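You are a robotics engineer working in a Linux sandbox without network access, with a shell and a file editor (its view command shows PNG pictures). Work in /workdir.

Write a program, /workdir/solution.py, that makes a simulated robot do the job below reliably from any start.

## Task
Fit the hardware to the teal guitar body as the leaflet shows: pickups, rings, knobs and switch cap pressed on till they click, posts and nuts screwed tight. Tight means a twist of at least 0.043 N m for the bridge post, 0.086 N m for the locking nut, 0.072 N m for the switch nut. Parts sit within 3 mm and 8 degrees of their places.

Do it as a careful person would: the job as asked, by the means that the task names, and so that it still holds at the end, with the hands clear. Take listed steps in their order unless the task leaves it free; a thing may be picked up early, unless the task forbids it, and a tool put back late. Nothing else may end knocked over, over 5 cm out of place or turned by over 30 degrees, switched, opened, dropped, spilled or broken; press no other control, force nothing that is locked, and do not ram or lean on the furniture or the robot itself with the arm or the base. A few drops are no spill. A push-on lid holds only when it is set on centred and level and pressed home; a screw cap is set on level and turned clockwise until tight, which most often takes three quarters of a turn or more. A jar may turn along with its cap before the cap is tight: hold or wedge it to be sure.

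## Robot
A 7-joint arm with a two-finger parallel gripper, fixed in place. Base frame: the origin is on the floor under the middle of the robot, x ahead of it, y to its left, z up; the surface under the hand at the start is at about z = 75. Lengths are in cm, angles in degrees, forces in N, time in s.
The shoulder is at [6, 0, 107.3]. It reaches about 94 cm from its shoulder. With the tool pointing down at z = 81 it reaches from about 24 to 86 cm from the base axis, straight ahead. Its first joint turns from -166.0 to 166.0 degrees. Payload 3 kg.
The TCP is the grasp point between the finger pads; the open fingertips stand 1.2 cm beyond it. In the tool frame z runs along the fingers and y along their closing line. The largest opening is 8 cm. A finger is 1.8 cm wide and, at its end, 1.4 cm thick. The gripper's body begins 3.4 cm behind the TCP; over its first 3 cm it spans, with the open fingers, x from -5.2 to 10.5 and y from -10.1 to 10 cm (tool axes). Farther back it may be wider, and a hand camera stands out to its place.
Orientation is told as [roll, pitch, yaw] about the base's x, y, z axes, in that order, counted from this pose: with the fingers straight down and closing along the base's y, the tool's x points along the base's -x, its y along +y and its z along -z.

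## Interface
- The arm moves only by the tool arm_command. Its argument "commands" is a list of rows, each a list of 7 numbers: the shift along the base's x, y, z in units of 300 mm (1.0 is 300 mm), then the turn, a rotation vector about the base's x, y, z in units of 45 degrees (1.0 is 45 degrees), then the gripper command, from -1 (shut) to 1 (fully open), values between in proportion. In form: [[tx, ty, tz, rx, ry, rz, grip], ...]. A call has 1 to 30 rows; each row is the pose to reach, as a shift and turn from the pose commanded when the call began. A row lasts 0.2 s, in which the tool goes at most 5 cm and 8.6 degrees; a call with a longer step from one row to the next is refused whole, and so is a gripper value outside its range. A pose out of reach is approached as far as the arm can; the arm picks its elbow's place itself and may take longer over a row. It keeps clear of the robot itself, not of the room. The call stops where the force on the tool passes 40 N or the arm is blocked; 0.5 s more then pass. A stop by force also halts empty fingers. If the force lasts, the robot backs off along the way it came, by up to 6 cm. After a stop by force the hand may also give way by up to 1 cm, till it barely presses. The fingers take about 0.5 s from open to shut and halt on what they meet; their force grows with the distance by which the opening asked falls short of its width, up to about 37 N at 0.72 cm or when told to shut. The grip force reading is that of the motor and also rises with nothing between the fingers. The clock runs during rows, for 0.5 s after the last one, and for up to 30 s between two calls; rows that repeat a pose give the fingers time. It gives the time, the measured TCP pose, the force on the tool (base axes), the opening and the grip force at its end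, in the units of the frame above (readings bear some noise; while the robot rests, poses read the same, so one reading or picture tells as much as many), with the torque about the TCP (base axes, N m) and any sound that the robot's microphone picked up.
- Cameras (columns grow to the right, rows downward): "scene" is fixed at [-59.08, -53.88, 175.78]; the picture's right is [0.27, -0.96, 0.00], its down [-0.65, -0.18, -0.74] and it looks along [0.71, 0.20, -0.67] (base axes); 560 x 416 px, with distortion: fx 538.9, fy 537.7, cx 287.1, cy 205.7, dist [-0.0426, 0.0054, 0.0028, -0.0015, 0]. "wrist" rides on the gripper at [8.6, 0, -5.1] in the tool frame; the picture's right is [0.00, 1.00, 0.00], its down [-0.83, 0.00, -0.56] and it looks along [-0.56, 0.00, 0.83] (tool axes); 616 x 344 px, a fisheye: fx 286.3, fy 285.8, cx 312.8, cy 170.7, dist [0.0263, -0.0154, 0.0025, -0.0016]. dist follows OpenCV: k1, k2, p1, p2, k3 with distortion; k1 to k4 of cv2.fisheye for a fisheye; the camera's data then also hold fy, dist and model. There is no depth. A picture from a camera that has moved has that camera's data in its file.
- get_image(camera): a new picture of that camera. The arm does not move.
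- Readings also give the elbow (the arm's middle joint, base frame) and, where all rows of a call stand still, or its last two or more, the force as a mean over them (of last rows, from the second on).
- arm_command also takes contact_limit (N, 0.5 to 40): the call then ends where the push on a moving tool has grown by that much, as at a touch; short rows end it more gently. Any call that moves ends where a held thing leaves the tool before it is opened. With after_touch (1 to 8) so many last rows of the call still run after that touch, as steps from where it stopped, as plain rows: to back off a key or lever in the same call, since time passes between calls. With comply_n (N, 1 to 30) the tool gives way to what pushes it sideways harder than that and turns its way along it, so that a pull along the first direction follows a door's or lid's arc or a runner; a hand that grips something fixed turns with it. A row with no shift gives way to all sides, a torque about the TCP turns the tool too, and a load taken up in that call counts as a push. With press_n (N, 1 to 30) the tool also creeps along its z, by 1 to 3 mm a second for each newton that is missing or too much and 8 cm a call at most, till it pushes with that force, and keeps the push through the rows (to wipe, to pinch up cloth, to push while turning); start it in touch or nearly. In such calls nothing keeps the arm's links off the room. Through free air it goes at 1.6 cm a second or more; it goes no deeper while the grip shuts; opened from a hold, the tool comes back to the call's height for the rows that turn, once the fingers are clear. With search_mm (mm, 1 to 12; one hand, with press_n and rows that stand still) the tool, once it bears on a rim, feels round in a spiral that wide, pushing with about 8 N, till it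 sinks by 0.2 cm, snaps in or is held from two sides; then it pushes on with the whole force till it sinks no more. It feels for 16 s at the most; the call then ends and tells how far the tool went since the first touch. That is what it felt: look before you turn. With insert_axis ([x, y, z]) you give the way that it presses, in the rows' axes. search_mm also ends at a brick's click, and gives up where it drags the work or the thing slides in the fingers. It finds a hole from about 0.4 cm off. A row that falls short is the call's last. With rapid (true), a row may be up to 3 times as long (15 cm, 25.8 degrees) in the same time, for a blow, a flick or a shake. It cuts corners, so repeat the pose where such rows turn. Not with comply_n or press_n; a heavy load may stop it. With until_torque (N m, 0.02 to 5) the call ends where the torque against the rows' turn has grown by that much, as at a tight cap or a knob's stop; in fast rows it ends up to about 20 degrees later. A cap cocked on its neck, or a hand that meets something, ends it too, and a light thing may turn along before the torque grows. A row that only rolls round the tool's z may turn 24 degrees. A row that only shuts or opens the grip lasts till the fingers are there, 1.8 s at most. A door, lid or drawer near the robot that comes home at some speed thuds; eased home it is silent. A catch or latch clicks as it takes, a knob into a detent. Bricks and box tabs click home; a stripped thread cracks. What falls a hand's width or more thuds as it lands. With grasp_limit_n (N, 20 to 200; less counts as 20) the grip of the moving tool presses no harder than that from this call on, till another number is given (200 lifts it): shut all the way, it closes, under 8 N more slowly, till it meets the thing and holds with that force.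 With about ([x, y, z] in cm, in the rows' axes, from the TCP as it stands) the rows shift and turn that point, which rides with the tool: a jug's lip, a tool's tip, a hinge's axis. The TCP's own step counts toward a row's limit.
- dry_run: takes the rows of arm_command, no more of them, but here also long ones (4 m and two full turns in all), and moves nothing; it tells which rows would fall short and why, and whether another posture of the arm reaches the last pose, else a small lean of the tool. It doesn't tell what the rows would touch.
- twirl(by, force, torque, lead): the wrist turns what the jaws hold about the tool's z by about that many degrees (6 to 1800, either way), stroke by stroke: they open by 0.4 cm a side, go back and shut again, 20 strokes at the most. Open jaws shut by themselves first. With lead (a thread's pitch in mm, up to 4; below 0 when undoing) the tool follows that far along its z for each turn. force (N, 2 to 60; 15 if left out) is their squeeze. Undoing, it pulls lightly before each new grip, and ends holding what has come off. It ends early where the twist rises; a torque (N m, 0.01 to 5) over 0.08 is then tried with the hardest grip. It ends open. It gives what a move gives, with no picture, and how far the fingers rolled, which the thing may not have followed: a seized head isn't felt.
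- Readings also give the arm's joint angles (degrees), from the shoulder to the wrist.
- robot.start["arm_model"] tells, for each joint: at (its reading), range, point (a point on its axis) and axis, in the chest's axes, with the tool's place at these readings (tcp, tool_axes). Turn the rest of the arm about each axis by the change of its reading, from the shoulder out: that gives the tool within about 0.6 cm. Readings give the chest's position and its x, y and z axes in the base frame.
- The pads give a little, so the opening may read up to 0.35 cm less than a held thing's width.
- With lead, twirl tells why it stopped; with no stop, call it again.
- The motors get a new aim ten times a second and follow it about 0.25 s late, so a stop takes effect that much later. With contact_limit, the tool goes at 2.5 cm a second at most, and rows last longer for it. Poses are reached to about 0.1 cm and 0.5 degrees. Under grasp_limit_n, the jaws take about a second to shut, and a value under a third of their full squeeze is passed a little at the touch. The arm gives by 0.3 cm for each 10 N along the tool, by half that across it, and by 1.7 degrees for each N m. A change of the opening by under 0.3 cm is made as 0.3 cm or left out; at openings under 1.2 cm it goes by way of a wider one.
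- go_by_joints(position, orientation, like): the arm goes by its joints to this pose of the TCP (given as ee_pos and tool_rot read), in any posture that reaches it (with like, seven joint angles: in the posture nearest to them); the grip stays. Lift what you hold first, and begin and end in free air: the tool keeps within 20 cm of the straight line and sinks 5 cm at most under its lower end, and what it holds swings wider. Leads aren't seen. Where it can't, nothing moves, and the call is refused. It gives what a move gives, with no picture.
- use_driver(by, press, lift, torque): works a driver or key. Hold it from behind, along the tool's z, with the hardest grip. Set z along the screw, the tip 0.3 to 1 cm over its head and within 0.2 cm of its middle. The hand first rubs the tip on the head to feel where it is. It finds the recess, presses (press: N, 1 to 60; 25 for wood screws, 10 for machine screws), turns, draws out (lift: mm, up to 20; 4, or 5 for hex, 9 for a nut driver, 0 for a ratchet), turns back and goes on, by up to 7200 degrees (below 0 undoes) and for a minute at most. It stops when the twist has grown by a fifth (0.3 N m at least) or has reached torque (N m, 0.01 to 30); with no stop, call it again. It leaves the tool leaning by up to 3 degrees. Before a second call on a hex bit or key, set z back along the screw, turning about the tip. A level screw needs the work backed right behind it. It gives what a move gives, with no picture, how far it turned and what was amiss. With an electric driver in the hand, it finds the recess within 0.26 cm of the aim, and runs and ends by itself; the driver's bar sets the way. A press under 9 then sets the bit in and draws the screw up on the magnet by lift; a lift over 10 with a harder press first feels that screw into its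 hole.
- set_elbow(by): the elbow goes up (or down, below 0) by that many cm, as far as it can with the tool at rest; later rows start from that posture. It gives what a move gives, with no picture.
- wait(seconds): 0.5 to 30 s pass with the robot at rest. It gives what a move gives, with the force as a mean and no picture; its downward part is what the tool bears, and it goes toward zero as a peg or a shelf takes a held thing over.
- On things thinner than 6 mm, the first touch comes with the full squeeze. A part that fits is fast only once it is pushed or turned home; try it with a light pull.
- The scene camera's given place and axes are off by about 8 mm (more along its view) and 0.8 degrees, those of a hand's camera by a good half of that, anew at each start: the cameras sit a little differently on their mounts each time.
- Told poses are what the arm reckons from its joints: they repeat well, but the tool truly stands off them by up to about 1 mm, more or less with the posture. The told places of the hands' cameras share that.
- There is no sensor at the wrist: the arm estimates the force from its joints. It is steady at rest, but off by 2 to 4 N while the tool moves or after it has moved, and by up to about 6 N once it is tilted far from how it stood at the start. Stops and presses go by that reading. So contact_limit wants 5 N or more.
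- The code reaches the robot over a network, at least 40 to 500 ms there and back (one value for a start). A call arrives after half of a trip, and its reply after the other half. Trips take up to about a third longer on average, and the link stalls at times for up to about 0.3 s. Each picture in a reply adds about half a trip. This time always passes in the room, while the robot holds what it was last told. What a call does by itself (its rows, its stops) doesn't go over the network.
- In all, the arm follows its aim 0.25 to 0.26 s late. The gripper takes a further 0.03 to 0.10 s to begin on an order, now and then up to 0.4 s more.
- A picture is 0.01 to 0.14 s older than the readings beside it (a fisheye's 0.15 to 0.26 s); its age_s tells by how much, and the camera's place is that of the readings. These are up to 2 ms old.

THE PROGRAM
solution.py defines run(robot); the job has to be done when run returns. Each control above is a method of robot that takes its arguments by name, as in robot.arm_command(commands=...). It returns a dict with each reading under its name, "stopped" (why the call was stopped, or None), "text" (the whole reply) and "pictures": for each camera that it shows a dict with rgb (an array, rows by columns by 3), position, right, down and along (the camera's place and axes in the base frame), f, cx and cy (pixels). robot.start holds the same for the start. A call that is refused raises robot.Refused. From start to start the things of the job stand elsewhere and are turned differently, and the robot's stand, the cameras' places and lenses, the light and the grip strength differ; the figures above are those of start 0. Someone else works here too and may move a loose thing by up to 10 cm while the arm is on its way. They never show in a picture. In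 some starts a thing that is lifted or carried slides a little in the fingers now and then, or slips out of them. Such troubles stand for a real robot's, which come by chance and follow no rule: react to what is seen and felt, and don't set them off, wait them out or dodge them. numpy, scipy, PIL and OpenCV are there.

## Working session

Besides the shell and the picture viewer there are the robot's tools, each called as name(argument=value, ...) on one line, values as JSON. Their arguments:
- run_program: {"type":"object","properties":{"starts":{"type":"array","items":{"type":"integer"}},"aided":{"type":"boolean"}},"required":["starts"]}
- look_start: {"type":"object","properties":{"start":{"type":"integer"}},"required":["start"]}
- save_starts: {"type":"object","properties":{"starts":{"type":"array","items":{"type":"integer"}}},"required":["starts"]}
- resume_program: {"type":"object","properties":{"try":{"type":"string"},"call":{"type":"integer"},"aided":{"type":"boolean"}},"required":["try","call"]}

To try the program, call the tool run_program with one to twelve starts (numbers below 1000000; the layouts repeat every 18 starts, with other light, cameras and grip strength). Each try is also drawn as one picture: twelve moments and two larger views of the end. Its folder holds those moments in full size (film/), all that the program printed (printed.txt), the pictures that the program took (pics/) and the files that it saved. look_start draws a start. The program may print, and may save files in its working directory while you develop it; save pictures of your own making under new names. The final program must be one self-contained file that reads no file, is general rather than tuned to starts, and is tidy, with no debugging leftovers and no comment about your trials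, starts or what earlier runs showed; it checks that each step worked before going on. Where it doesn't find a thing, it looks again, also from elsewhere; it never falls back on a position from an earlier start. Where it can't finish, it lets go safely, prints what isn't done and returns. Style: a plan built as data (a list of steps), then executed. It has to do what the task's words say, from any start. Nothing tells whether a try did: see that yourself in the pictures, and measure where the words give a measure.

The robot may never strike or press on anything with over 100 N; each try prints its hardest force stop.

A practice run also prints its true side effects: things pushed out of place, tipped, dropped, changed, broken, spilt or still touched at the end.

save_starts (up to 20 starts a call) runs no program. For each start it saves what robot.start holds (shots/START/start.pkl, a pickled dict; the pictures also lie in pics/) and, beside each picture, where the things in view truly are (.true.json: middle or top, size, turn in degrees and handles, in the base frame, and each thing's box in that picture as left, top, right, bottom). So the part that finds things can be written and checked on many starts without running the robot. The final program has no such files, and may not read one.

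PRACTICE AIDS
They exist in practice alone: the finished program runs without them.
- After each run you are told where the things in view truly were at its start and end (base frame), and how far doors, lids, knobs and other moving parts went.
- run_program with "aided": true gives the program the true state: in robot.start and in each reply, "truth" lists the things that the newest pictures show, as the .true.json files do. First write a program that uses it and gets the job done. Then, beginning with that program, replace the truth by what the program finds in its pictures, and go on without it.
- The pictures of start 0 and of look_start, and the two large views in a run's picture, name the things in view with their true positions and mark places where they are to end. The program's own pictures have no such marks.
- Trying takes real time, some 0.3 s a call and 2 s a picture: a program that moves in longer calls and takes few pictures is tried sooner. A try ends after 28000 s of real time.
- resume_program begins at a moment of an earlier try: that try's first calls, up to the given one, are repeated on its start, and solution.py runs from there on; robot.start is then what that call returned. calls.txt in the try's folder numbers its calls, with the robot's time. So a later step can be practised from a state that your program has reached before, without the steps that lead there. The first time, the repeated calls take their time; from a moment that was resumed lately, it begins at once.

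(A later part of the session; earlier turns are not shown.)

View /workdir/runs/002_start3/pics/000_scene.png

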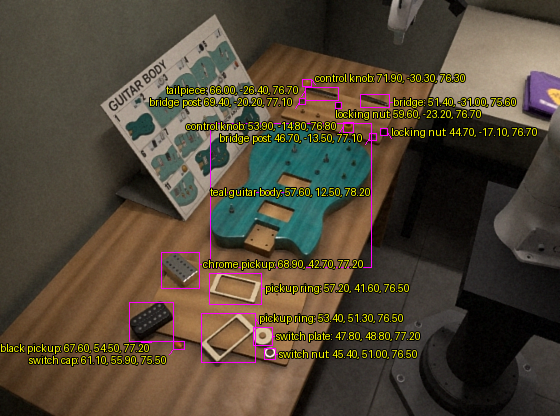

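View /workdir/pics/wr1.png

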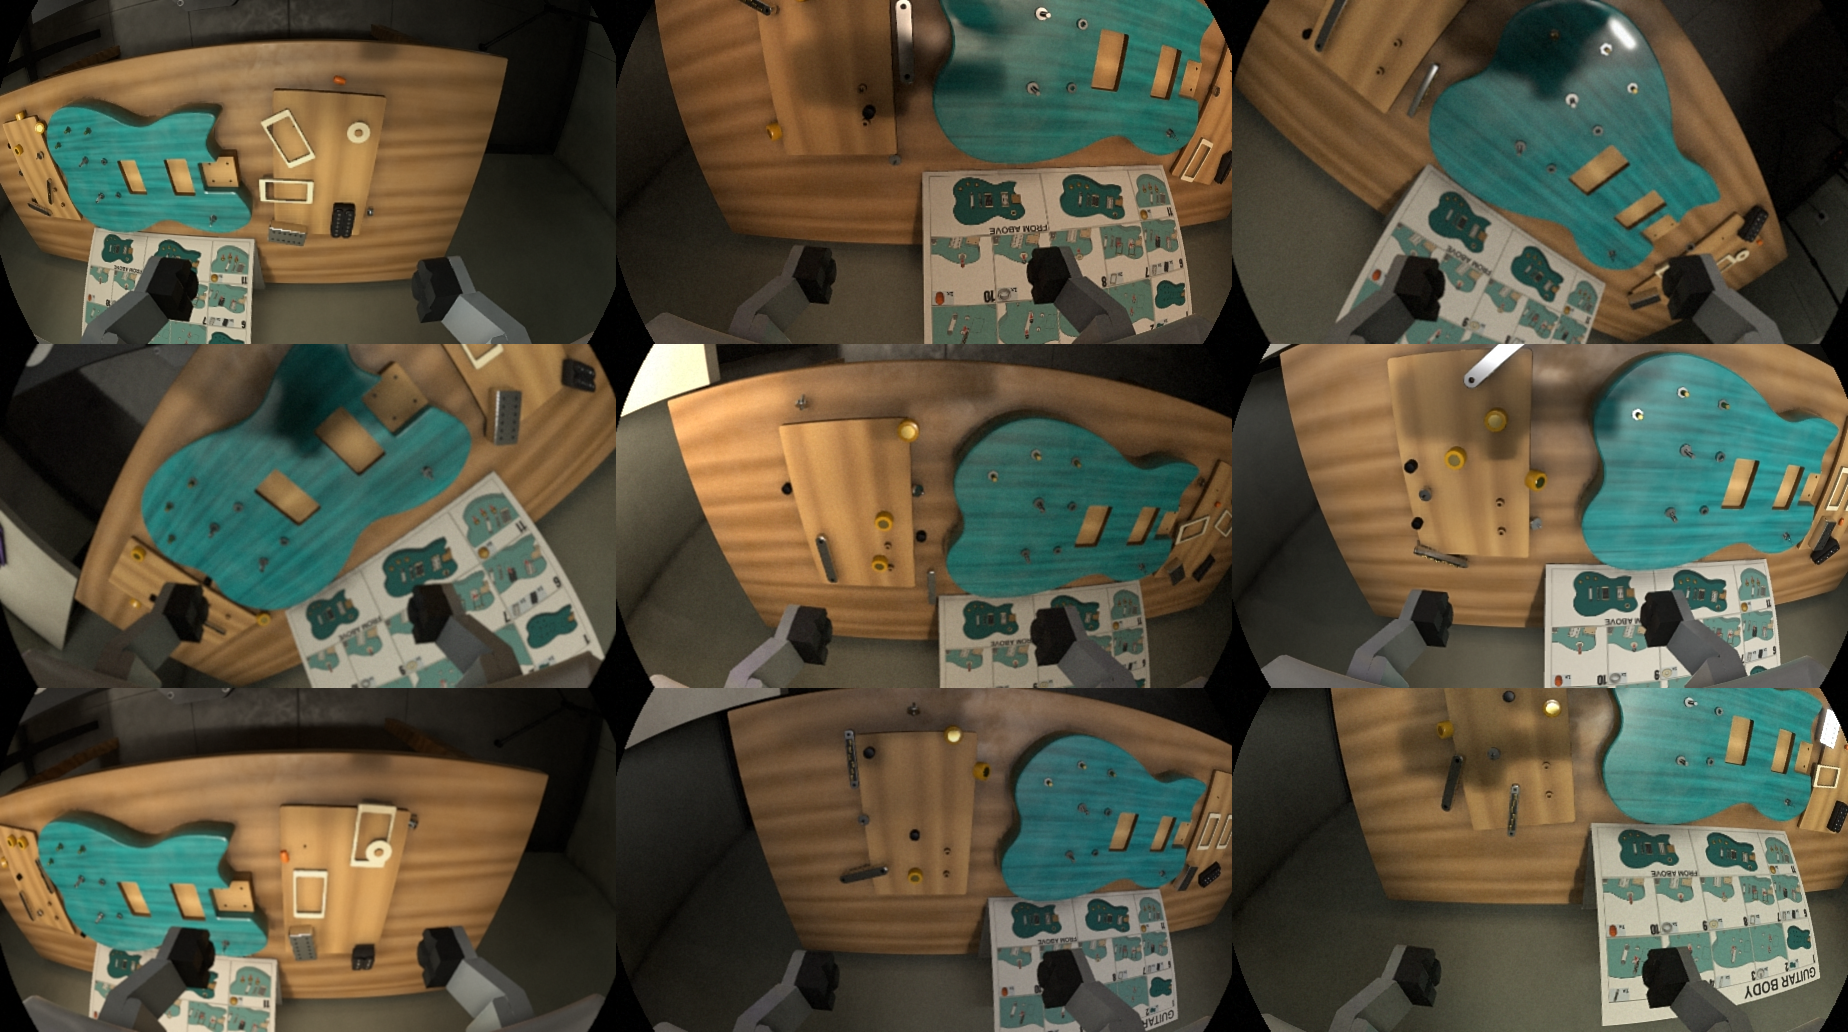

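```bash
mkdir -p /workdir/dev; cd /workdir; cat > dev/base0.py <<'EOF'
import numpy as np, cv2, pickle, time
from scipy.spatial.transform import Rotation as Rot
R0=np.diag([-1.,1,-1])
def rpy2R(r): return Rot.from_euler('xyz',r,degrees=True).as_matrix()@R0
def R2rpy(R): return Rot.from_matrix(R@R0).as_euler('xyz',degrees=True)
def rot(ax,d):
    ax=np.array(ax,float); return Rot.from_rotvec(ax/np.linalg.norm(ax)*np.radians(d)).as_matrix()
class Arm:
    def __init__(s,robot):
        s.r=robot; s.last=robot.start
        s.p=np.array(s.last['ee_pos'],float); s.R=rpy2R(s.last['tool_rot']); s.g=1.0; s.log=[]
    def sync(s):
        s.p=np.array(s.last['ee_pos'],float); s.R=rpy2R(s.last['tool_rot'])
    def go(s,p=None,R=None,g=None,step=4.0,astep=8.0,hold=1,**kw):
        p=s.p if p is None else np.array(p,float); R=s.R if R is None else R
        if g is not None: s.g=g
        while True:
            d=p-s.p; rv=Rot.from_matrix(R@s.R.T).as_rotvec(degrees=True)
            n=max(1,int(np.ceil(max(np.linalg.norm(d)/step,np.linalg.norm(rv)/astep))))
            m=min(n,30-hold)
            rows=[[*(d*(i+1)/n/30),*(rv*(i+1)/n/45),s.g] for i in range(m)]
            if m==n: rows+= [rows[-1]]*hold
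            s.last=s.r.arm_command(commands=[[float(x) for x in r] for r in rows],**kw)
            s.p=s.p+d*m/n; s.R=Rot.from_rotvec(rv*m/n,degrees=True).as_matrix()@s.R
            if s.last['stopped']:
                print('stopped',s.last['stopped']); s.sync(); return s.last
            if m==n: return s.last
    def snap(s,name,cam='wrist'):
        r=s.r.get_image(camera=cam)
        s.log.append((name,r)); return r
EOF
cat > dev/e1.py <<'EOF'
def run(robot):
    a=Arm(robot)
    print(robot.start.get('truth'))
    # leaflet
    for y in (-14,-2,10):
        for z,pit in ((103,-20),(96,-20)):
            r=a.go([55,y,z],rpy2R([0,pit,0]))
            print(r['text'], list(r['pictures']), a.p)
            a.snap('leaf')
    a.go([45,0,105],rpy2R([0,0,0]))
    for p in ([45,-14,90],[45,-2,90],[48,10,90],[44,33,88],[44,-34,88],[36,33,86],[52,33,86],[52,-36,86],[38,-36,86]):
        a.go([p[0],p[1],92]); r=a.go(p); print(r['text']); a.snap('x')
    pickle.dump(a.log,open('log.pkl','wb'))
EOF
cat dev/base0.py dev/e1.py > solution.py
```

```text
(no output)
```

run_program(starts=[8], aided=true)

```text
start 8: the program ran to its end; ended at 56 s after 40 calls; force stops 0; side effects: none; picture: runs/003_start8/film.png
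truly, at the start (base frame, cm): teal guitar body middle [42.6, -2.5, 78.2], turned -90.0 degrees; tailpiece middle [57.8, -45.2, 75.5], turned 111.0 degrees; bridge middle [34.8, -36.8, 76.8], turned -112.0 degrees; switch plate middle [31.7, 35.3, 77.2], turned -79.0 degrees; bridge post middle [44.3, -32.1, 77.1], turned 155.0 degrees; bridge post middle [40.1, -28.3, 77.1], turned -20.0 degrees; locking nut middle [32.3, -45.5, 75.6], turned 66.0 degrees; locking nut middle [45.9, -26.4, 75.8], turned -178.0 degrees; chrome pickup middle [56.2, 31.1, 77.1], turned 163.0 degrees; black pickup middle [49.1, 38.5, 77.2], turned -79.0 degrees; pickup ring middle [41.3, 28.4, 76.5], turned -79.0 degrees; pickup ring middle [39.7, 36.6, 76.5], turned -79.0 degrees; switch nut middle [28.9, 31.7, 76.5], turned -112.0 degrees; switch cap middle [48.1, 29.4, 76.7], turned 16.0 degrees; control knob middle [44.8, -44.0, 76.8], turned 56.0 degrees; control knob middle [49.2, -33.0, 76.8], turned 171.0 degrees
truly, at the end (base frame, cm): teal guitar body middle [42.6, -2.5, 78.2], turned -90.0 degrees; tailpiece middle [57.8, -45.2, 75.5], turned 111.0 degrees; bridge middle [34.8, -36.8, 76.8], turned -112.0 degrees; switch plate middle [31.7, 35.3, 77.2], turned -79.0 degrees; bridge post middle [44.3, -32.1, 77.1], turned 155.0 degrees; bridge post middle [40.1, -28.3, 77.1], turned -20.0 degrees; locking nut middle [32.3, -45.5, 75.6], turned 66.0 degrees; locking nut middle [45.9, -26.4, 75.8], turned -178.0 degrees; chrome pickup middle [56.2, 31.1, 77.1], turned 163.0 degrees; black pickup middle [49.1, 38.5, 77.2], turned -79.0 degrees; pickup ring middle [41.3, 28.4, 76.5], turned -79.0 degrees; pickup ring middle [39.7, 36.6, 76.5], turned -79.0 degrees; switch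 nut middle [28.9, 31.7, 76.5], turned -112.0 degrees; switch cap middle [48.1, 29.4, 76.7], turned 16.0 degrees; control knob middle [44.8, -44.0, 76.8], turned 56.0 degrees; control knob middle [49.2, -33.0, 76.8], turned 171.0 degrees
ition: [0.01, -0.0, 107.3]
chest axes: [[1.0, 0.0, -0.0001], [0.0, 1.0, 0.0], [0.0001, 0.0, 1.0]]
t: 28.8
ee_pos: [43.96, 33.0, 88.02]
tool_rot: [0.1, -0.1, 0.0]
ft_force: [-0.7, -0.2, -0.7]
torque: [-0.03, -0.05, -0.12]
grip_width: 7.99
grip_force: 0.1
joint angles: [51.4, 11.0, -10.2, 137.0, 3.6, 32.1, 38.4]
elbow: [15.9, 9.99, 136.81]
joints allow a turn about the tool's z of: [120.0, -290.0]
chest position: [-0.0, -0.0, 107.3]
chest axes: [[1.0, 0.0, 0.0], [0.0, 1.0, 0.0], [0.0, 0.0, 1.0]]
t: 34.7
ee_pos: [43.97, -34.04, 87.99]
tool_rot: [0.1, -0.2, 0.0]
ft_force: [-1.0, 2.1, 0.5]
torque: [-0.31, -0.05, -0.03]
grip_width: 7.99
grip_force: 0.0
joint angles: [7.9, 18.1, -48.3, 134.7, 23.9, 35.3, -58.8]
elbow: [21.71, -4.0, 135.6]
joints allow a turn about the tool's z of: [200.0, -160.0]
chest position: [-0.0, -0.0, 107.3]
chest axes: [[1.0, 0.0, 0.0], [0.0, 1.0, 0.0], [0.0, 0.0, 1.0]]
t: 41.0
ee_pos: [36.0, 33.07, 86.03]
tool_rot: [0.0, -0.1, 0.0]
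ft_force: [-1.7, 2.0, -0.2]
torque: [-0.31, -0.18, 0.01]
grip_width: 7.99
grip_force: 0.1
joint angles: [50.5, 6.5, -2.6, 147.9, 0.5, 25.5, 47.4]
elbow: [13.8, 8.78, 137.82]
joints allow a turn about the tool's z of: [70.0, -260.0]
chest position: [-0.0, -0.0, 107.3]
chest axes: [[1.0, 0.0, 0.0], [0.0, 1.0, 0.0], [0.0, 0.0, 1.0]]
t: 44.9
ee_pos: [52.0, 32.98, 86.0]
tool_rot: [0.1, -0.1, 0.0]
ft_force: [1.0, 1.3, -1.0]
torque: [-0.23, 0.17, -0.1]
grip_width: 7.99
grip_force: 0.1
joint angles: [44.6, 21.8, -8.9, 124.0, 5.8, 34.5, 31.6]
elbow: [20.61, 12.6, 133.6]
joints allow a turn about the tool's z of: [120.0, -280.0]
chest position: [-0.0, -0.0, 107.3]
chest axes: [[1.0, 0.0, 0.0], [0.0, 1.0, 0.0], [0.0, 0.0, 1.0]]
t: 51.2
ee_pos: [51.94, -36.0, 86.02]
tool_rot: [0.1, -0.2, 0.0]
ft_force: [-0.8, 1.7, -1.3]
torque: [-0.34, -0.01, -0.03]
grip_width: 7.99
grip_force: 0.1
joint angles: [-8.0, 27.5, -30.2, 119.4, 22.3, 38.4, -53.2]
elbow: [26.11, -7.0, 131.99]
joints allow a turn about the tool's z of: [190.0, -210.0]
chest position: [-0.0, -0.0, 107.3]
chest axes: [[1.0, 0.0, 0.0], [0.0, 1.0, 0.0], [0.0, 0.0, 1.0]]
t: 55.0
ee_pos: [37.97, -36.05, 86.01]
tool_rot: [0.1, -0.2, 0.0]
ft_force: [-1.2, 1.1, 0.4]
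torque: [-0.09, -0.17, -0.03]
grip_width: 7.99
grip_force: 0.1
joint angles: [-9.9, 13.9, -36.6, 140.7, 17.5, 29.1, -61.0]
elbow: [19.02, -7.2, 136.41]
joints allow a turn about the tool's z of: [210.0, -160.0]
chest position: [-0.0, -0.0, 107.3]
chest axes: [[1.0, 0.0, 0.0], [0.0, 1.0, 0.0], [0.0, 0.0, 1.0]]
```

```bash
cd /workdir; ls -R runs/003_start8; cat runs/003_start8/calls.txt | head -10; head -c 5000 runs/003_start8/printed.txt
```

```text
runs/003_start8:
calls.txt
film
film.png
log.pkl
pics
printed.txt
solution.py

runs/003_start8/film:
00_0s.png
01_7s.png
02_12s.png
03_18s.png
04_24s.png
05_29s.png
06_29s.png
07_35s.png
08_41s.png
09_50s.png
10_55s.png
11_56s.png

runs/003_start8/pics:
000_scene.json
000_scene.png
000_wrist.json
000_wrist.png
002_wrist.json
002_wrist.png
004_wrist.json
004_wrist.png
007_wrist.json
007_wrist.png
009_wrist.json
009_wrist.png
011_wrist.json
011_wrist.png
014_wrist.json
014_wrist.png
019_wrist.json
019_wrist.png
022_wrist.json
022_wrist.png
026_wrist.json
026_wrist.png
030_wrist.json
030_wrist.png
034_wrist.json
034_wrist.png
038_wrist.json
038_wrist.png
041_wrist.json
041_wrist.png
045_wrist.json
045_wrist.png
049_wrist.json
049_wrist.png
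1 2.5 s arm_command
2 2.8 s get_image
3 4.3 s arm_command
4 4.6 s get_image
5 6.5 s arm_command
6 6.8 s get_image
7 8.3 s arm_command
8 8.6 s get_image
9 10.6 s arm_command
10 10.8 s get_image
[{'name': 'teal guitar body', 'centre': [42.6, -2.5, 78.2], 'size': [41.4, 28.9, 6.5], 'yaw': -90.0, 'tilt': 0, 'foot_top_z': [75.0, 81.5]}, {'name': 'tailpiece', 'centre': [57.8, -45.2, 75.5], 'size': [1.8, 10.0, 1.1], 'yaw': 111.0, 'tilt': 0, 'foot_top_z': [75.0, 76.1]}, {'name': 'bridge', 'centre': [34.8, -36.8, 76.8], 'size': [1.3, 8.7, 1.3], 'yaw': -112.0, 'tilt': 0, 'foot_top_z': [76.1, 77.4]}, {'name': 'switch plate', 'centre': [31.7, 35.3, 77.2], 'size': [3.4, 3.4, 0.2], 'yaw': -79.0, 'tilt': 0, 'foot_top_z': [77.1, 77.3]}, {'name': 'bridge post', 'centre': [44.3, -32.1, 77.1], 'size': [1.8, 1.8, 2.0], 'yaw': 155.0, 'tilt': 0, 'foot_top_z': [76.1, 78.2]}, {'name': 'bridge post', 'centre': [40.1, -28.3, 77.1], 'size': [1.8, 1.8, 2.0], 'yaw': -20.0, 'tilt': 0, 'foot_top_z': [76.1, 78.2]}, {'name': 'locking nut', 'centre': [32.3, -45.5, 75.6], 'size': [1.6, 1.6, 1.2], 'yaw': 66.0, 'tilt': 0, 'foot_top_z': [75.0, 76.2]}, {'name': 'locking nut', 'centre': [45.9, -26.4, 75.8], 'size': [1.6, 1.6, 1.2], 'yaw': -178.0, 'tilt': 90, 'foot_top_z': [74.6, 76.9]}, {'name': 'chrome pickup', 'centre': [56.2, 31.1, 77.1], 'size': [3.8, 7.0, 2.2], 'yaw': 163.0, 'tilt': 19, 'foot_top_z': [75.0, 79.2]}, {'name': 'black pickup', 'centre': [49.1, 38.5, 77.2], 'size': [3.8, 7.0, 2.2], 'yaw': -79.0, 'tilt': 0, 'foot_top_z': [76.1, 78.3]}, {'name': 'pickup ring', 'centre': [41.3, 28.4, 76.5], 'size': [4.6, 9.0, 0.7], 'yaw': -79.0, 'tilt': 0, 'foot_top_z': [76.1, 76.8]}, {'name': 'pickup ring', 'centre': [39.7, 36.6, 76.5], 'size': [4.6, 9.0, 0.7], 'yaw': -79.0, 'tilt': 0, 'foot_top_z': [76.1, 76.8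]}, {'name': 'switch nut', 'centre': [28.9, 31.7, 76.5], 'size': [1.8, 1.8, 0.7], 'yaw': -112.0, 'tilt': 0, 'foot_top_z': [76.1, 76.8]}, {'name': 'switch cap', 'centre': [48.1, 29.4, 76.7], 'size': [1.1, 1.1, 1.6], 'yaw': 16.0, 'tilt': 90, 'foot_top_z': [76.0, 77.3]}, {'name': 'control knob', 'centre': [44.8, -44.0, 76.8], 'size': [2.5, 2.5, 1.4], 'yaw': 56.0, 'tilt': 0, 'foot_top_z': [76.1, 77.5]}, {'name': 'control knob', 'centre': [49.2, -33.0, 76.8], 'size': [2.5, 2.5, 1.4], 'yaw': 171.0, 'tilt': 0, 'foot_top_z': [76.1, 77.5]}]
t: 2.5
ee_pos: [55.0, -14.03, 103.0]
tool_rot: [-0.3, -19.9, 0.0]
ft_force: [-1.5, 1.8, -0.3]
torque: [-0.02, -0.13, -0.12]
grip_width: 7.99
grip_force: 0.0
joint angles: [20.7, -13.6, -37.9, 143.9, -5.5, 27.8, -13.4]
elbow: [6.81, -5.1, 139.51]
joints allow a turn about the tool's z of: [140.0, -230.0]
chest position: [0.01, -0.0, 107.3]
chest axes: [[1.0, -0.0001, 0.0], [0.0001, 1.0, 0.0], [0.0, 0.0, 1.0]] [] [ 55. -14. 103.]
t: 4.3
ee_pos: [55.04, -14.0, 96.03]
tool_rot: [0.2, -20.2, -0.2]
ft_force: [-0.6, 2.0, -0.5]
torque: [-0.17, -0.03, -0.25]
grip_width: 7.99
grip_force: 0.0
joint angles: [27.7, -3.2, -43.5, 146.8, 12.3, 16.5, -27.3]
elbow: [12.39, -3.09, 139.2]
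joints allow a turn about the tool's z of: [140.0, -230.0]
chest position: [-0.01, -0.0, 107.3]
chest axes: [[1.0, 0.0, 0.0001], [0.0, 1.0, 0.0], [-0.0001, 0.0, 1.0]] [] [ 55. -14.  96.]
t: 6.5
ee_pos: [55.03, -2.07, 103.01]
tool_rot: [0.1, -20.2, -0.2]
ft_force: [-1.8, 0.8, -1.0]
torque: [0.05, -0.25, -0.09]
grip_width: 7.99
grip_force: 0.0
joint angles: [24.3, -16.0, -27.9, 147.7, -13.3, 26.9, 7.1]
elbow: [5.99, -4.2, 139.71]
joints allow a turn about the tool's z of: [120.0, -250.0]
chest position: [-0.0, -0.0, 107.3]
chest axes: [[1.0, 0.0, 0.0], [0.0, 1.0, 0.0], [0.0, 0.0, 1.0]] [] [ 55.  -2. 103.]
t: 8.3
ee_pos: [55.01, -1.99, 95.99]
tool_rot: [0.2, -20.2, -0.2]
ft_force: [-2.1, 0.3, -1.3]
torque: [0.04, -0.24, -0.07]
grip_width: 7.99
grip_force: 0.1
joint angles: [27.2, -6.2, -30.9, 151.1, -6.6, 14.1, 2.2]
elbow: [11.2, -2.09, 139.5]
joints allow a turn about the tool's z of: [120.0, -250.0]
chest position: [-0.0, -0.0, 107.3]
chest axes: [[1.0, 0.0, 0.0], [0.0, 1.0, 0.0], [0.0, 0.0, 1.0]] [] [55. -2. 96.]
t: 10.6
ee_pos: [55.0, 10.02, 102.98]
tool_rot: [0.1, -20.2, -0.2]
ft_force: [-1.5, -0.2, 0.8]
torque: [0.02, -0.11, -0.12]
grip_width: 7.99
grip_force: 0.0
joint angles: [27.6, -12.9, -16.2, 145.6, -15.9, 27.8, 24.2]
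elbow: [7.59, -1.7, 139.9]
joints allow a turn about the tool's z of: [100.0, -260.0]
chest position: [-0.0, -0.0, 107.3]
chest axes: [[1.0, 0.0001, 0.0], [-0.0001, 1.0, 0.0], [0.0, 0.0, 1.0]] [] [ 55.  10. 103.]
t: 12.4
ee_pos: [54.96, 9.97, 95.96]
tool_rot: [0.2, -20.2, -0.2]
ft_force: [-1.0, 1.6, -0.9]
torque: [-0.11, -0.1, -0.04]
grip_width: 7.99
grip_force: 0.1
joint angles: [26.6, -4.0, -16.3, 148.8, -16.8, 15.7, 25.7]
elbow: [12.1, 0.5, 139.4]
joints allow a turn about the tool's z of: [90.0, -240.0]
chest position: [-0.0, -0.0, 107.3]
chest axes: [[1.0, 0.0, 0.0], [0.0, 1.0, 0.0], [0.0, 0.0, 1.0]] [] [55. 10. 96.]
t: 18.0
ee_pos: [45.02, -14.01, 90.0]
tool_rot: [0.0, -0.1, 0.0]
ft_force: [-1.5, -0.5, -0.8]
torque: [-0.02, -0.11, -0.04]
grip_width: 7.99
grip_force: 0.0
joint angles: [21.2, -5.7, -42.1, 153.4, -7.3, 30.9, -14.5]
elbow: [10.69, -4.09, 139.42]
joints allow a turn about the tool's z of: [130.0, -2
```

```bash
cd /workdir; cat > dev/mont.py <<'EOF'
import sys,cv2,numpy as np
# mont.py out cols scale files...
out,cols,sc=sys.argv[1],int(sys.argv[2]),float(sys.argv[3])
ims=[cv2.resize(cv2.imread(f),None,fx=sc,fy=sc,interpolation=cv2.INTER_CUBIC) for f in sys.argv[4:]]
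h=max(i.shape[0] for i in ims); w=max(i.shape[1] for i in ims)
ims=[cv2.copyMakeBorder(i,0,h-i.shape[0],0,w-i.shape[1],0) for i in ims]
for i,f in zip(ims,sys.argv[4:]): cv2.putText(i,f.split('/')[-1][:-4],(3,14),0,0.5,(0,255,255),1)
while len(ims)%cols: ims.append(ims[0]*0)
cv2.imwrite(out,np.vstack([np.hstack(ims[r:r+cols]) for r in range(0,len(ims),cols)]))
EOF
python3 dev/mont.py pics/m.png 3 1 runs/003_start8/pics/0{02,04,07,09,11,14,19,22,26,30,34,38,41,45,49}_wrist.png
```

```text
(no output)
```

View /workdir/pics/m.png

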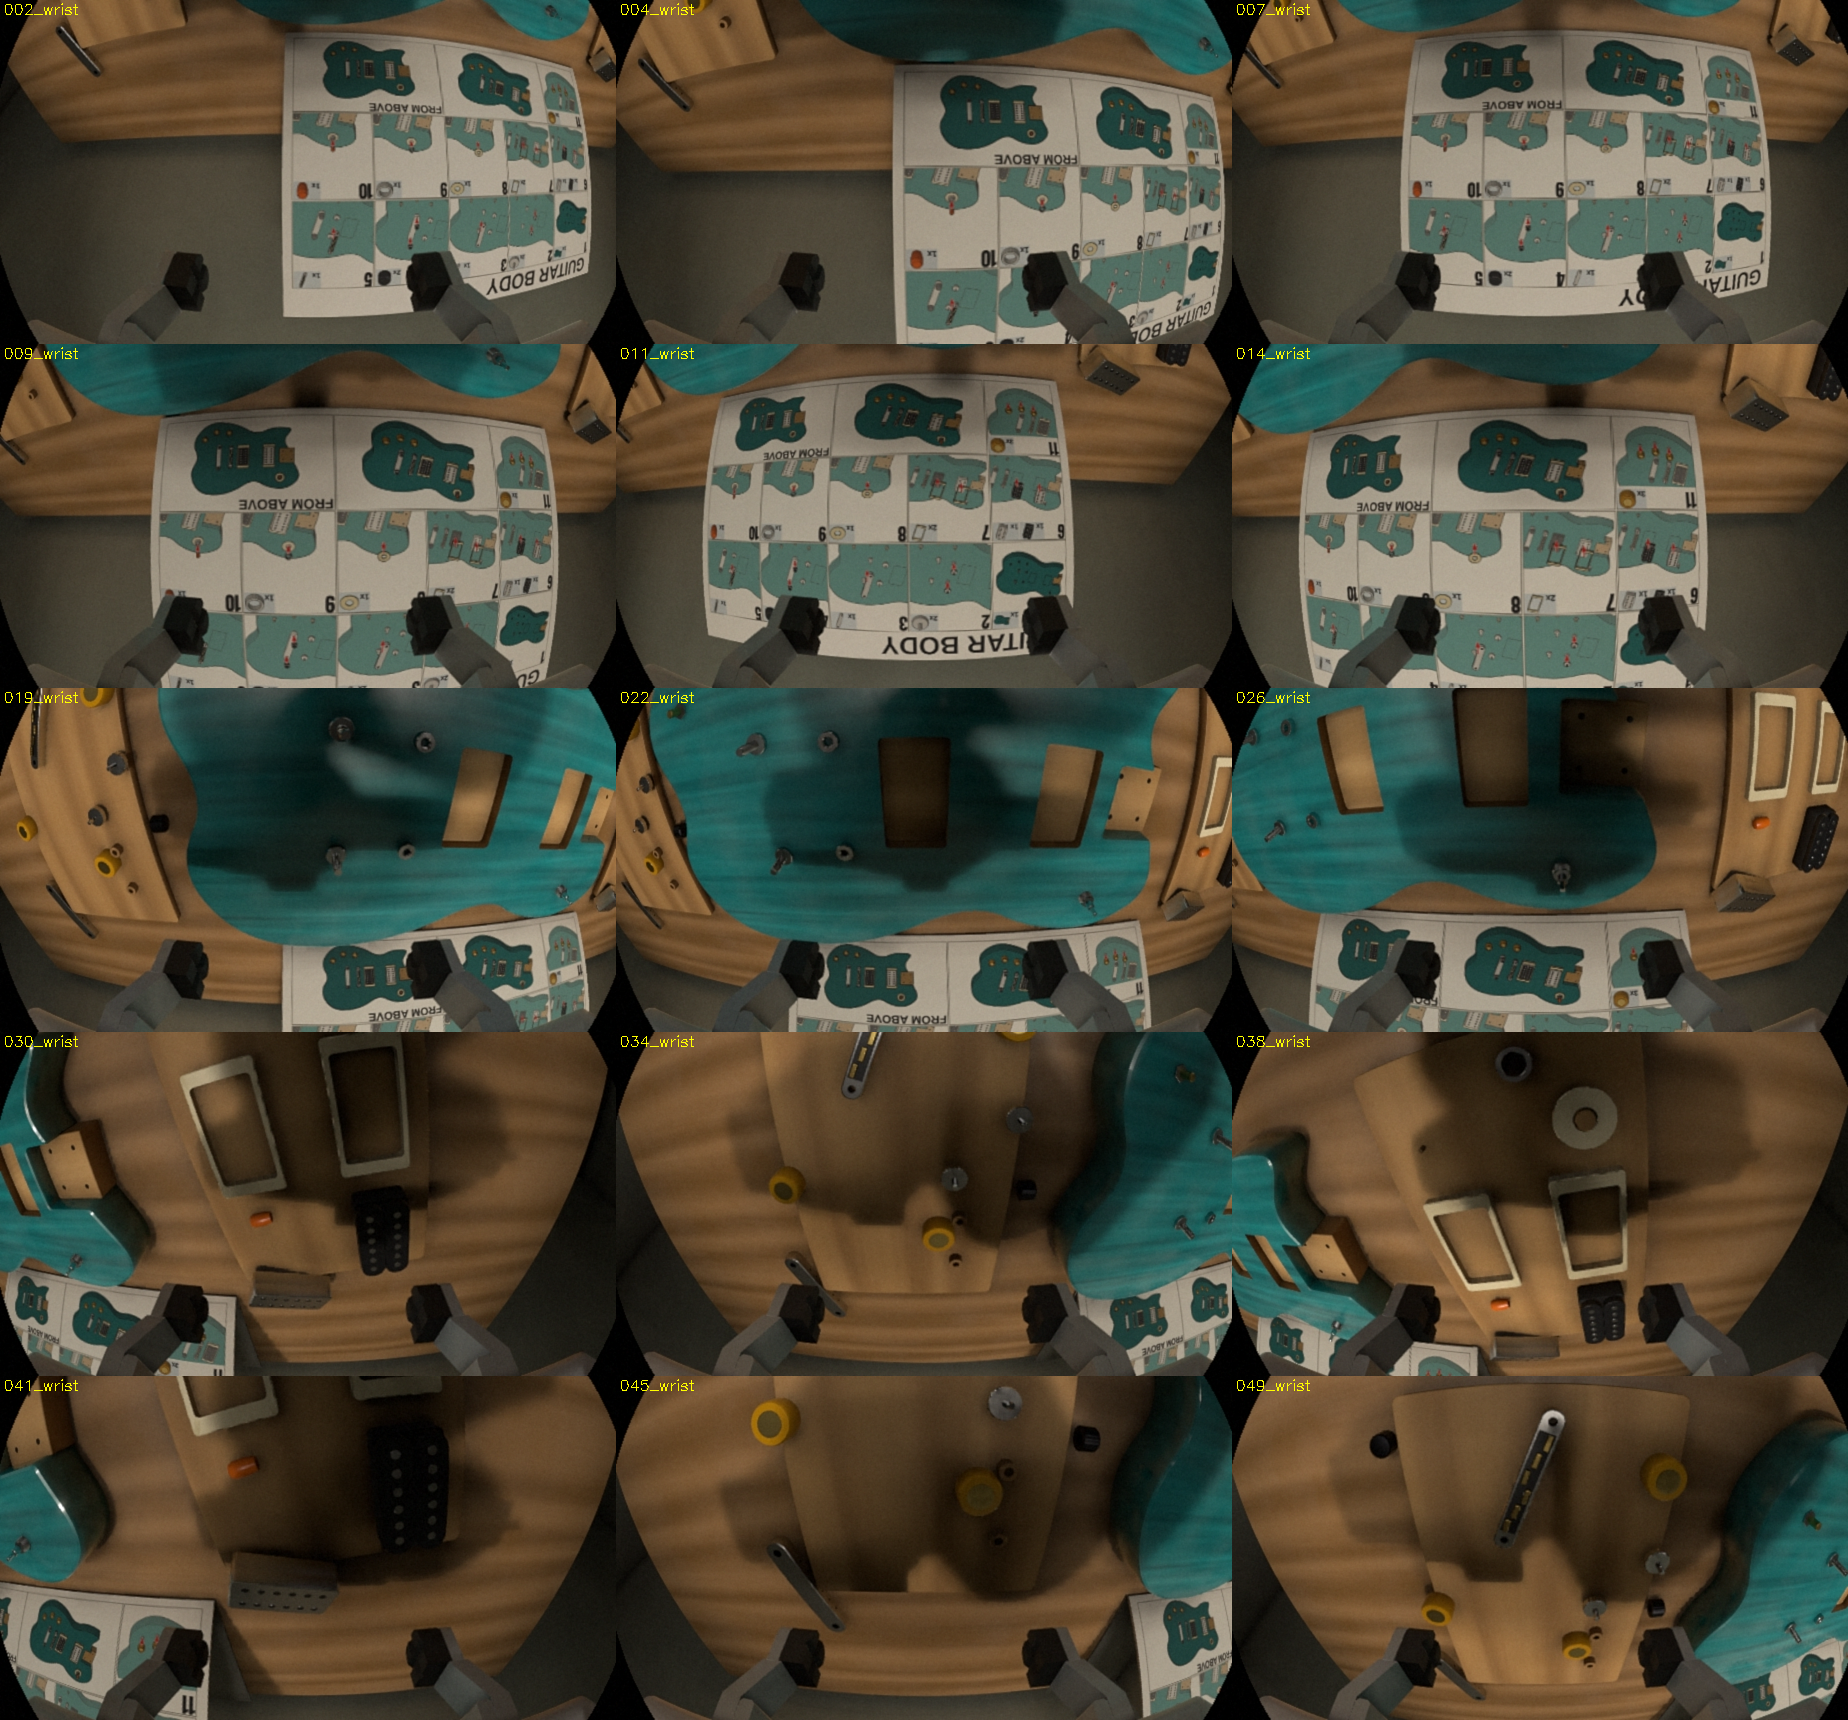

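```bash
cd /workdir; cat > dev/cam.py <<'EOF'
import numpy as np, cv2, json
class Cam:
    def __init__(s,d):
        s.pos=np.array(d['position'],float); M=np.array([d['right'],d['down'],d['along']],float)
        u,_,v=np.linalg.svd(M); s.M=u@v
        s.f=np.array([d['f'],d['fy']]); s.c=np.array([d['cx'],d['cy']]); s.k=np.array(d['dist'],float); s.fish=d['model']=='fisheye'
        s.rgb=d.get('rgb')
    def proj(s,P):
        q=(np.asarray(P,float)-s.pos)@s.M.T
        if s.fish:
            r=np.hypot(q[...,0],q[...,1])+1e-12; t=np.arctan2(r,q[...,2]); t2=t*t; k=s.k
            td=t*(1+t2*(k[0]+t2*(k[1]+t2*(k[2]+t2*k[3]))))
            return q[...,:2]*(td/r)[...,None]*s.f+s.c
        x=q[...,0]/q[...,2]; y=q[...,1]/q[...,2]; r2=x*x+y*y; k=s.k
        g=1+r2*(k[0]+r2*(k[1]+r2*k[4]))
        return np.stack([x*g+2*k[2]*x*y+k[3]*(r2+2*x*x),y*g+k[2]*(r2+2*y*y)+2*k[3]*x*y],-1)*s.f+s.c
    def ray(s,uv):
        m=(np.asarray(uv,float)-s.c)/s.f; k=s.k
        if s.fish:
            td=np.linalg.norm(m,axis=-1)+1e-12; t=td.copy()
            for _ in range(8):
                t2=t*t; t=td/(1+t2*(k[0]+t2*(k[1]+t2*(k[2]+t2*k[3]))))
            q=np.concatenate([m*(np.sin(t)/td)[...,None],np.cos(t)[...,None]],-1)
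        else:
            x,y=m[...,0],m[...,1]
            for _ in range(8):
                r2=x*x+y*y; g=1+r2*(k[0]+r2*(k[1]+r2*k[4]))
                x,y=(m[...,0]-2*k[2]*x*y-k[3]*(r2+2*x*x))/g,(m[...,1]-k[2]*(r2+2*y*y)-2*k[3]*x*y)/g
            q=np.stack([x,y,np.ones_like(x)],-1); q/=np.linalg.norm(q,axis=-1,keepdims=True)
        return q@s.M
    def onz(s,uv,z):
        d=s.ray(uv); return s.pos+d*((z-s.pos[2])/d[...,2])[...,None]
def load(p):
    d=json.load(open(p[:-4]+'.json')); d['rgb']=cv2.imread(p)[...,::-1].copy(); return Cam(d)
def tri(obs):
    A=np.zeros((3,3));b=np.zeros(3)
    for c,uv in obs:
        d=c.ray(uv); Q=np.eye(3)-np.outer(d,d); A+=Q; b+=Q@c.pos
    return np.linalg.solve(A,b)
def ortho(c,o,ex,ey,w,h,s):
    u=(np.arange(int(w/s))+.5)*s; v=(np.arange(int(h/s))+.5)*s
    P=np.array(o,float)+u[None,:,None]*np.array(ex,float)+v[:,None,None]*np.array(ey,float)
    uv=c.proj(P).astype('f4'); return cv2.remap(c.rgb,uv[...,0],uv[...,1],cv2.INTER_CUBIC)
EOF
python3 -c "
import sys; sys.path.insert(0,'dev')
from cam import *
L=lambda n:load(f'runs/003_start8/pics/{n:03d}_wrist.png')
print(tri([(L(2),(285,32)),(L(7),(1416-1232,37)),(L(11),(723-616,392-344))]))
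print(tri([(L(2),(283,316)),(L(11),(709-616,633-344))]))
print(tri([(L(7),(1750-1232,47)),(L(11),(1055-616,381-344)),(L(14),(1694-1232,415-344))]))
"

```

```text
[ 59.63056158 -17.27578291  74.60473651]
[ 74.81859772 -17.05984118 101.30045601]
[59.08341535 24.47653136 75.7504793 ]
```

```bash
cd /workdir; cat > dev/e2.py <<'EOF'
def run(robot):
    a=Arm(robot)
    R=rpy2R([0,-26,0]); n=np.array([-.866,0,.5]); up=np.array([.5,0,.866])
    a.go([52,20,100],R)
    k=0
    for s in (24,15.5,7):
        ys=[20,12,4,-4,-12]
        for y in ys[::1 if k%2==0 else -1]:
            c=np.array([59.4,y,75.2])+up*s+n*13
            a.go(c-R@np.array([8.6,0,-5.1]),R,hold=2); a.snap('leaf')
        k+=1
    a.go([50,0,100],rpy2R([0,0,0]))
EOF
cat dev/base0.py dev/e2.py > solution.py
```

```text
(no output)
```

run_program(starts=[8])

```text
start 8: the program ran to its end; ended at 36 s after 32 calls; force stops 0; side effects: none; picture: runs/004_start8/film.png
truly, at the start (base frame, cm): teal guitar body middle [42.6, -2.5, 78.2], turned -90.0 degrees; tailpiece middle [57.8, -45.2, 75.5], turned 111.0 degrees; bridge middle [34.8, -36.8, 76.8], turned -112.0 degrees; switch plate middle [31.7, 35.3, 77.2], turned -79.0 degrees; bridge post middle [44.3, -32.1, 77.1], turned 155.0 degrees; bridge post middle [40.1, -28.3, 77.1], turned -20.0 degrees; locking nut middle [32.3, -45.5, 75.6], turned 66.0 degrees; locking nut middle [45.9, -26.4, 75.8], turned -178.0 degrees; chrome pickup middle [56.2, 31.1, 77.1], turned 163.0 degrees; black pickup middle [49.1, 38.5, 77.2], turned -79.0 degrees; pickup ring middle [41.3, 28.4, 76.5], turned -79.0 degrees; pickup ring middle [39.7, 36.6, 76.5], turned -79.0 degrees; switch nut middle [28.9, 31.7, 76.5], turned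 -112.0 degrees; switch cap middle [48.1, 29.4, 76.7], turned 16.0 degrees; control knob middle [44.8, -44.0, 76.8], turned 56.0 degrees; control knob middle [49.2, -33.0, 76.8], turned 171.0 degrees
truly, at the end (base frame, cm): teal guitar body middle [42.6, -2.5, 78.2], turned -90.0 degrees; tailpiece middle [57.8, -45.2, 75.5], turned 111.0 degrees; bridge middle [34.8, -36.8, 76.8], turned -112.0 degrees; switch plate middle [31.7, 35.3, 77.2], turned -79.0 degrees; bridge post middle [44.3, -32.1, 77.1], turned 155.0 degrees; bridge post middle [40.1, -28.3, 77.1], turned -20.0 degrees; locking nut middle [32.3, -45.5, 75.6], turned 66.0 degrees; locking nut middle [45.9, -26.4, 75.8], turned -178.0 degrees; chrome pickup middle [56.2, 31.1, 77.1], turned 163.0 degrees; black pickup middle [49.1, 38.5, 77.2], turned -79.0 degrees; pickup ring middle [41.3, 28.4, 76.5], turned -79.0 degrees; pickup ring middle [39.7, 36.6, 76.5], turned -79.0 degrees; switch nut middle [28.9, 31.7, 76.5], turned -112.0 degrees; switch cap middle [48.1, 29.4, 76.7], turned 16.0 degrees; control knob middle [44.8, -44.0, 76.8], turned 56.0 degrees; control knob middle [49.2, -33.0, 76.8], turned 171.0 degrees
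```

```bash
cd /workdir; python3 -c "
import sys,glob; sys.path.insert(0,'dev')
from cam import *
fs=sorted(glob.glob('runs/004_start8/pics/*wrist.png'))[1:]
up=np.array([.5,0,.866]); s=0.022
o=np.array([59.4,24.6,75.2])+up*30
u=(np.arange(int(42/s))+.5)*s; v=(np.arange(int(30/s))+.5)*s
P=o+u[None,:,None]*np.array([0,-1,0])+v[:,None,None]*-up
best=np.full(P.shape[:2],1e9); out=np.zeros(P.shape,'u1')
for f in fs:
    c=load(f); uv=c.proj(P).astype('f4'); im=cv2.remap(c.rgb,uv[...,0],uv[...,1],cv2.INTER_CUBIC)
    d=np.hypot(uv[...,0]-312,uv[...,1]-160); m=d<best; best[m]=d[m]; out[m]=im[m]
out=np.clip(out*1.5,0,255).astype('u1')
cv2.imwrite('pics/leaflet.png',out[...,::-1])
"

```

```text
(no output)
```

View /workdir/pics/leaflet.png

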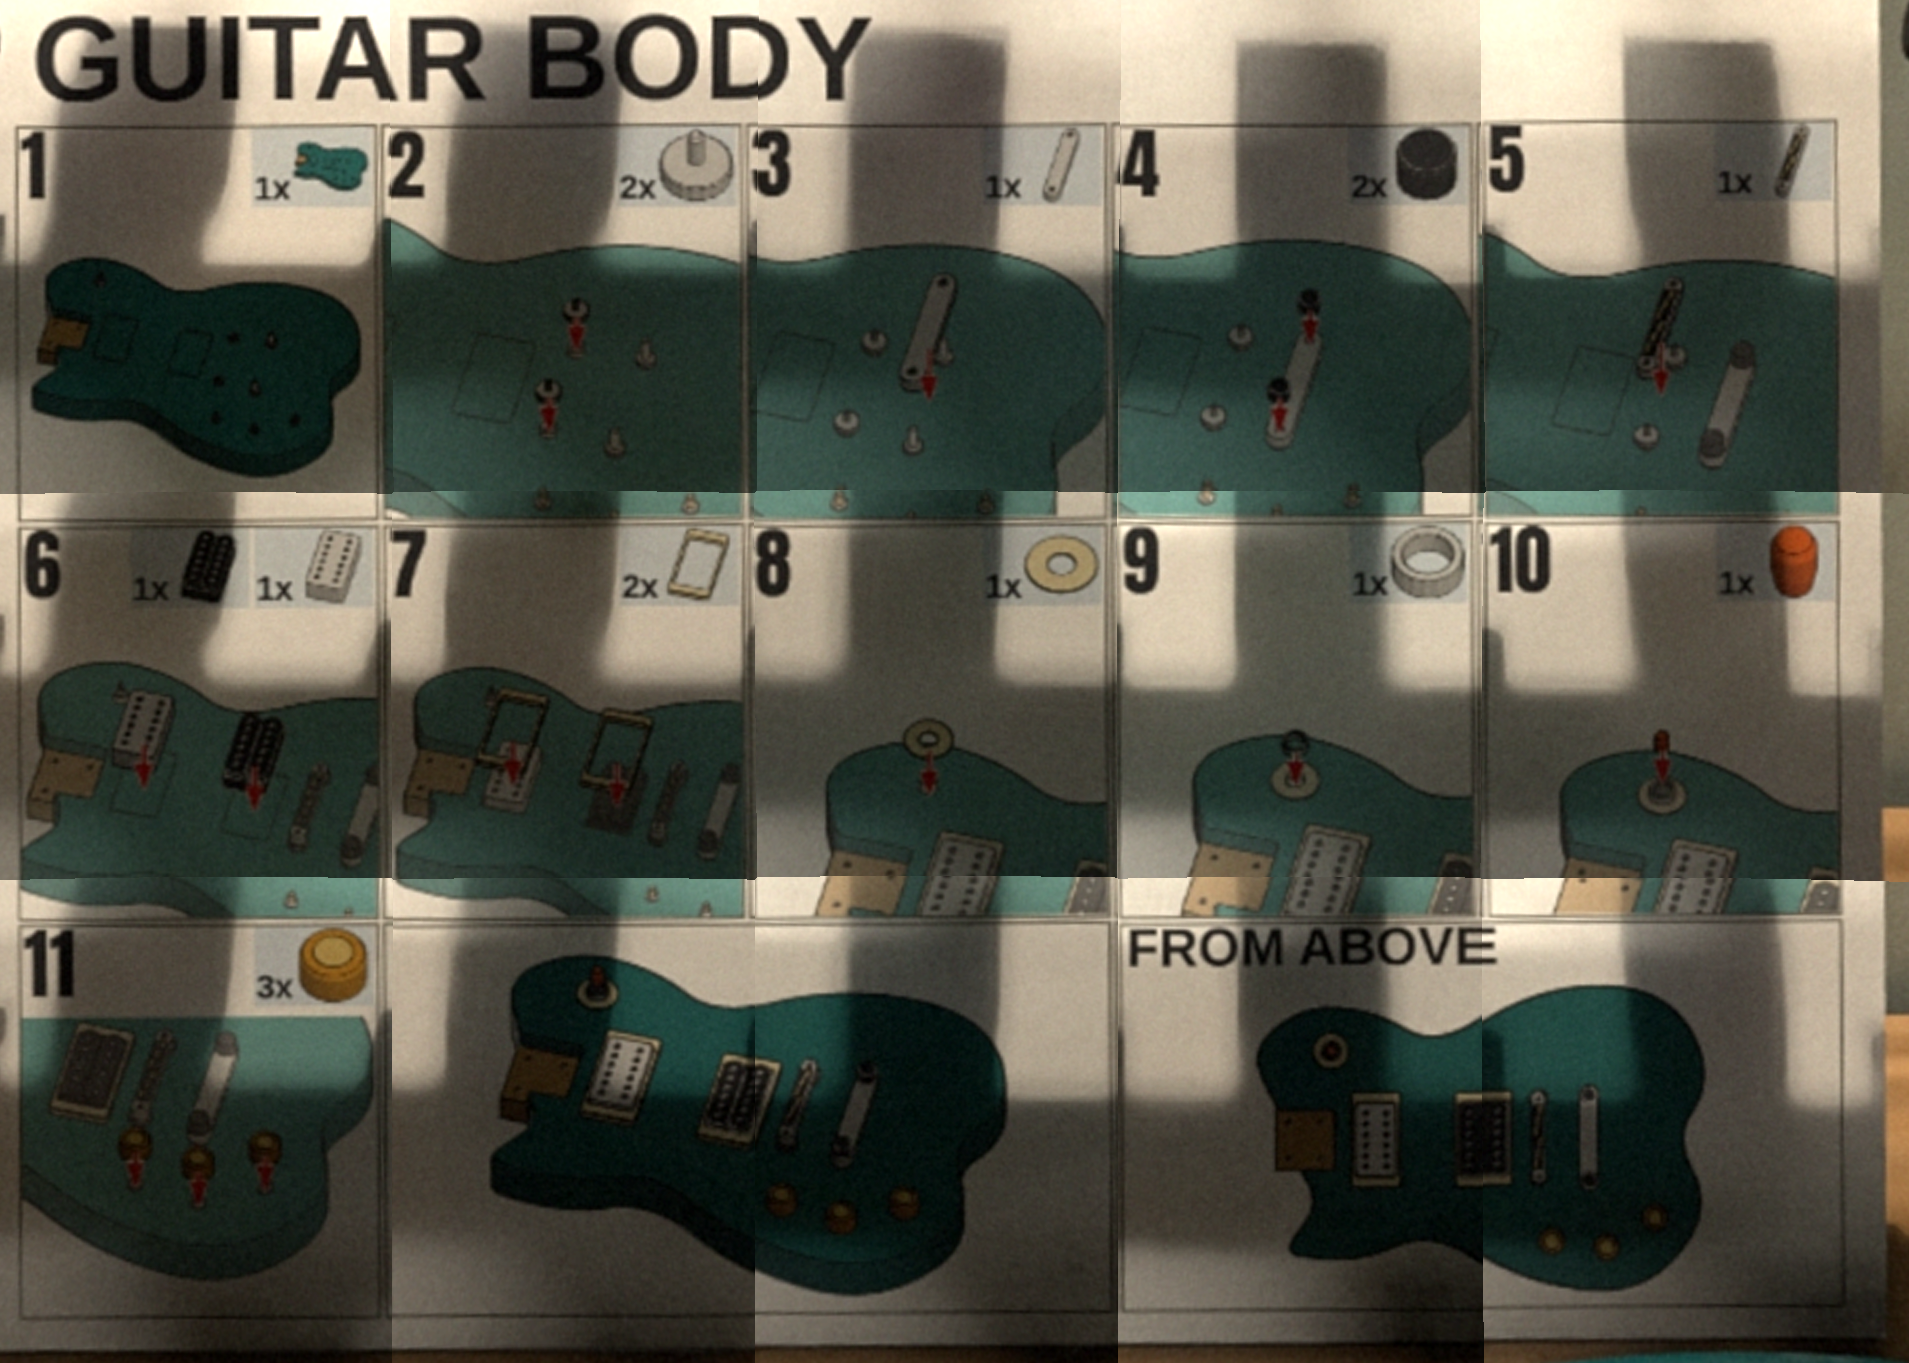

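```bash
cd /workdir
cat >> dev/base0.py <<'EOF'
CAMP=np.array([8.6,0,-5.1])
def toolR(yaw,pitch=0): return rot([0,0,1],yaw)@rot([0,1,0],pitch)@R0
def view(P,yaw,pitch,off,dist):
    """TCP pose so the camera sees P at 'off' degrees from tool z, at dist"""
    R=toolR(yaw,pitch); d=np.array([-np.sin(np.radians(off)),0,np.cos(np.radians(off))])
    return np.array(P)-R@(CAMP+d*dist),R
def goyaw(a,p,yaw,pitch=0,**kw):
    y0=getattr(a,'yaw',0); p0=a.p.copy(); pi0=getattr(a,'pitch',0); n=int(abs(yaw-y0)//120)+1
    for i in range(1,n+1):
        r=a.go(p0+(np.array(p)-p0)*i/n,toolR(y0+(yaw-y0)*i/n,pi0+(pitch-pi0)*i/n),**kw)
    a.yaw=yaw; a.pitch=pitch; return r
EOF
cat > dev/e3.py <<'EOF'
def run(robot):
    a=Arm(robot)
    B=np.array([52.6,12.5,79.5])
    def look(P,yaw,pitch,off,dist):
        p,R=view(P,yaw,pitch,off,dist); r=goyaw(a,p,yaw,pitch,hold=2); a.snap((P,yaw,pitch,off,dist))
        print(np.round(p,1),yaw,pitch,r['ee_pos'],r['tool_rot'],r['joint angles'])
    for yaw in (0,-60,60,110):
        for pitch,d in ((20,30),(0,22)):
            look(B+[-2,0,0],yaw,pitch,30,d)
    for P in ([-9,-10,0],[-4,-6,0],[4,-6,0],[0,3,0],[0,12,0],[9,15,0]):
        for yaw,pitch,off,d in ((0,0,20,11),(80,0,35,12.5),(-80,0,35,12.5)):
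            look(B+P,yaw,pitch,off,d)
    goyaw(a,[45,10,100],0,0)
    a.snap('s','scene')
    goyaw(a,[45,10,100],90,0)
    a.snap('s','scene')
    pickle.dump(a.log,open('log.pkl','wb'))
EOF
cat dev/base0.py dev/e3.py > solution.py
```

```text
(no output)
```

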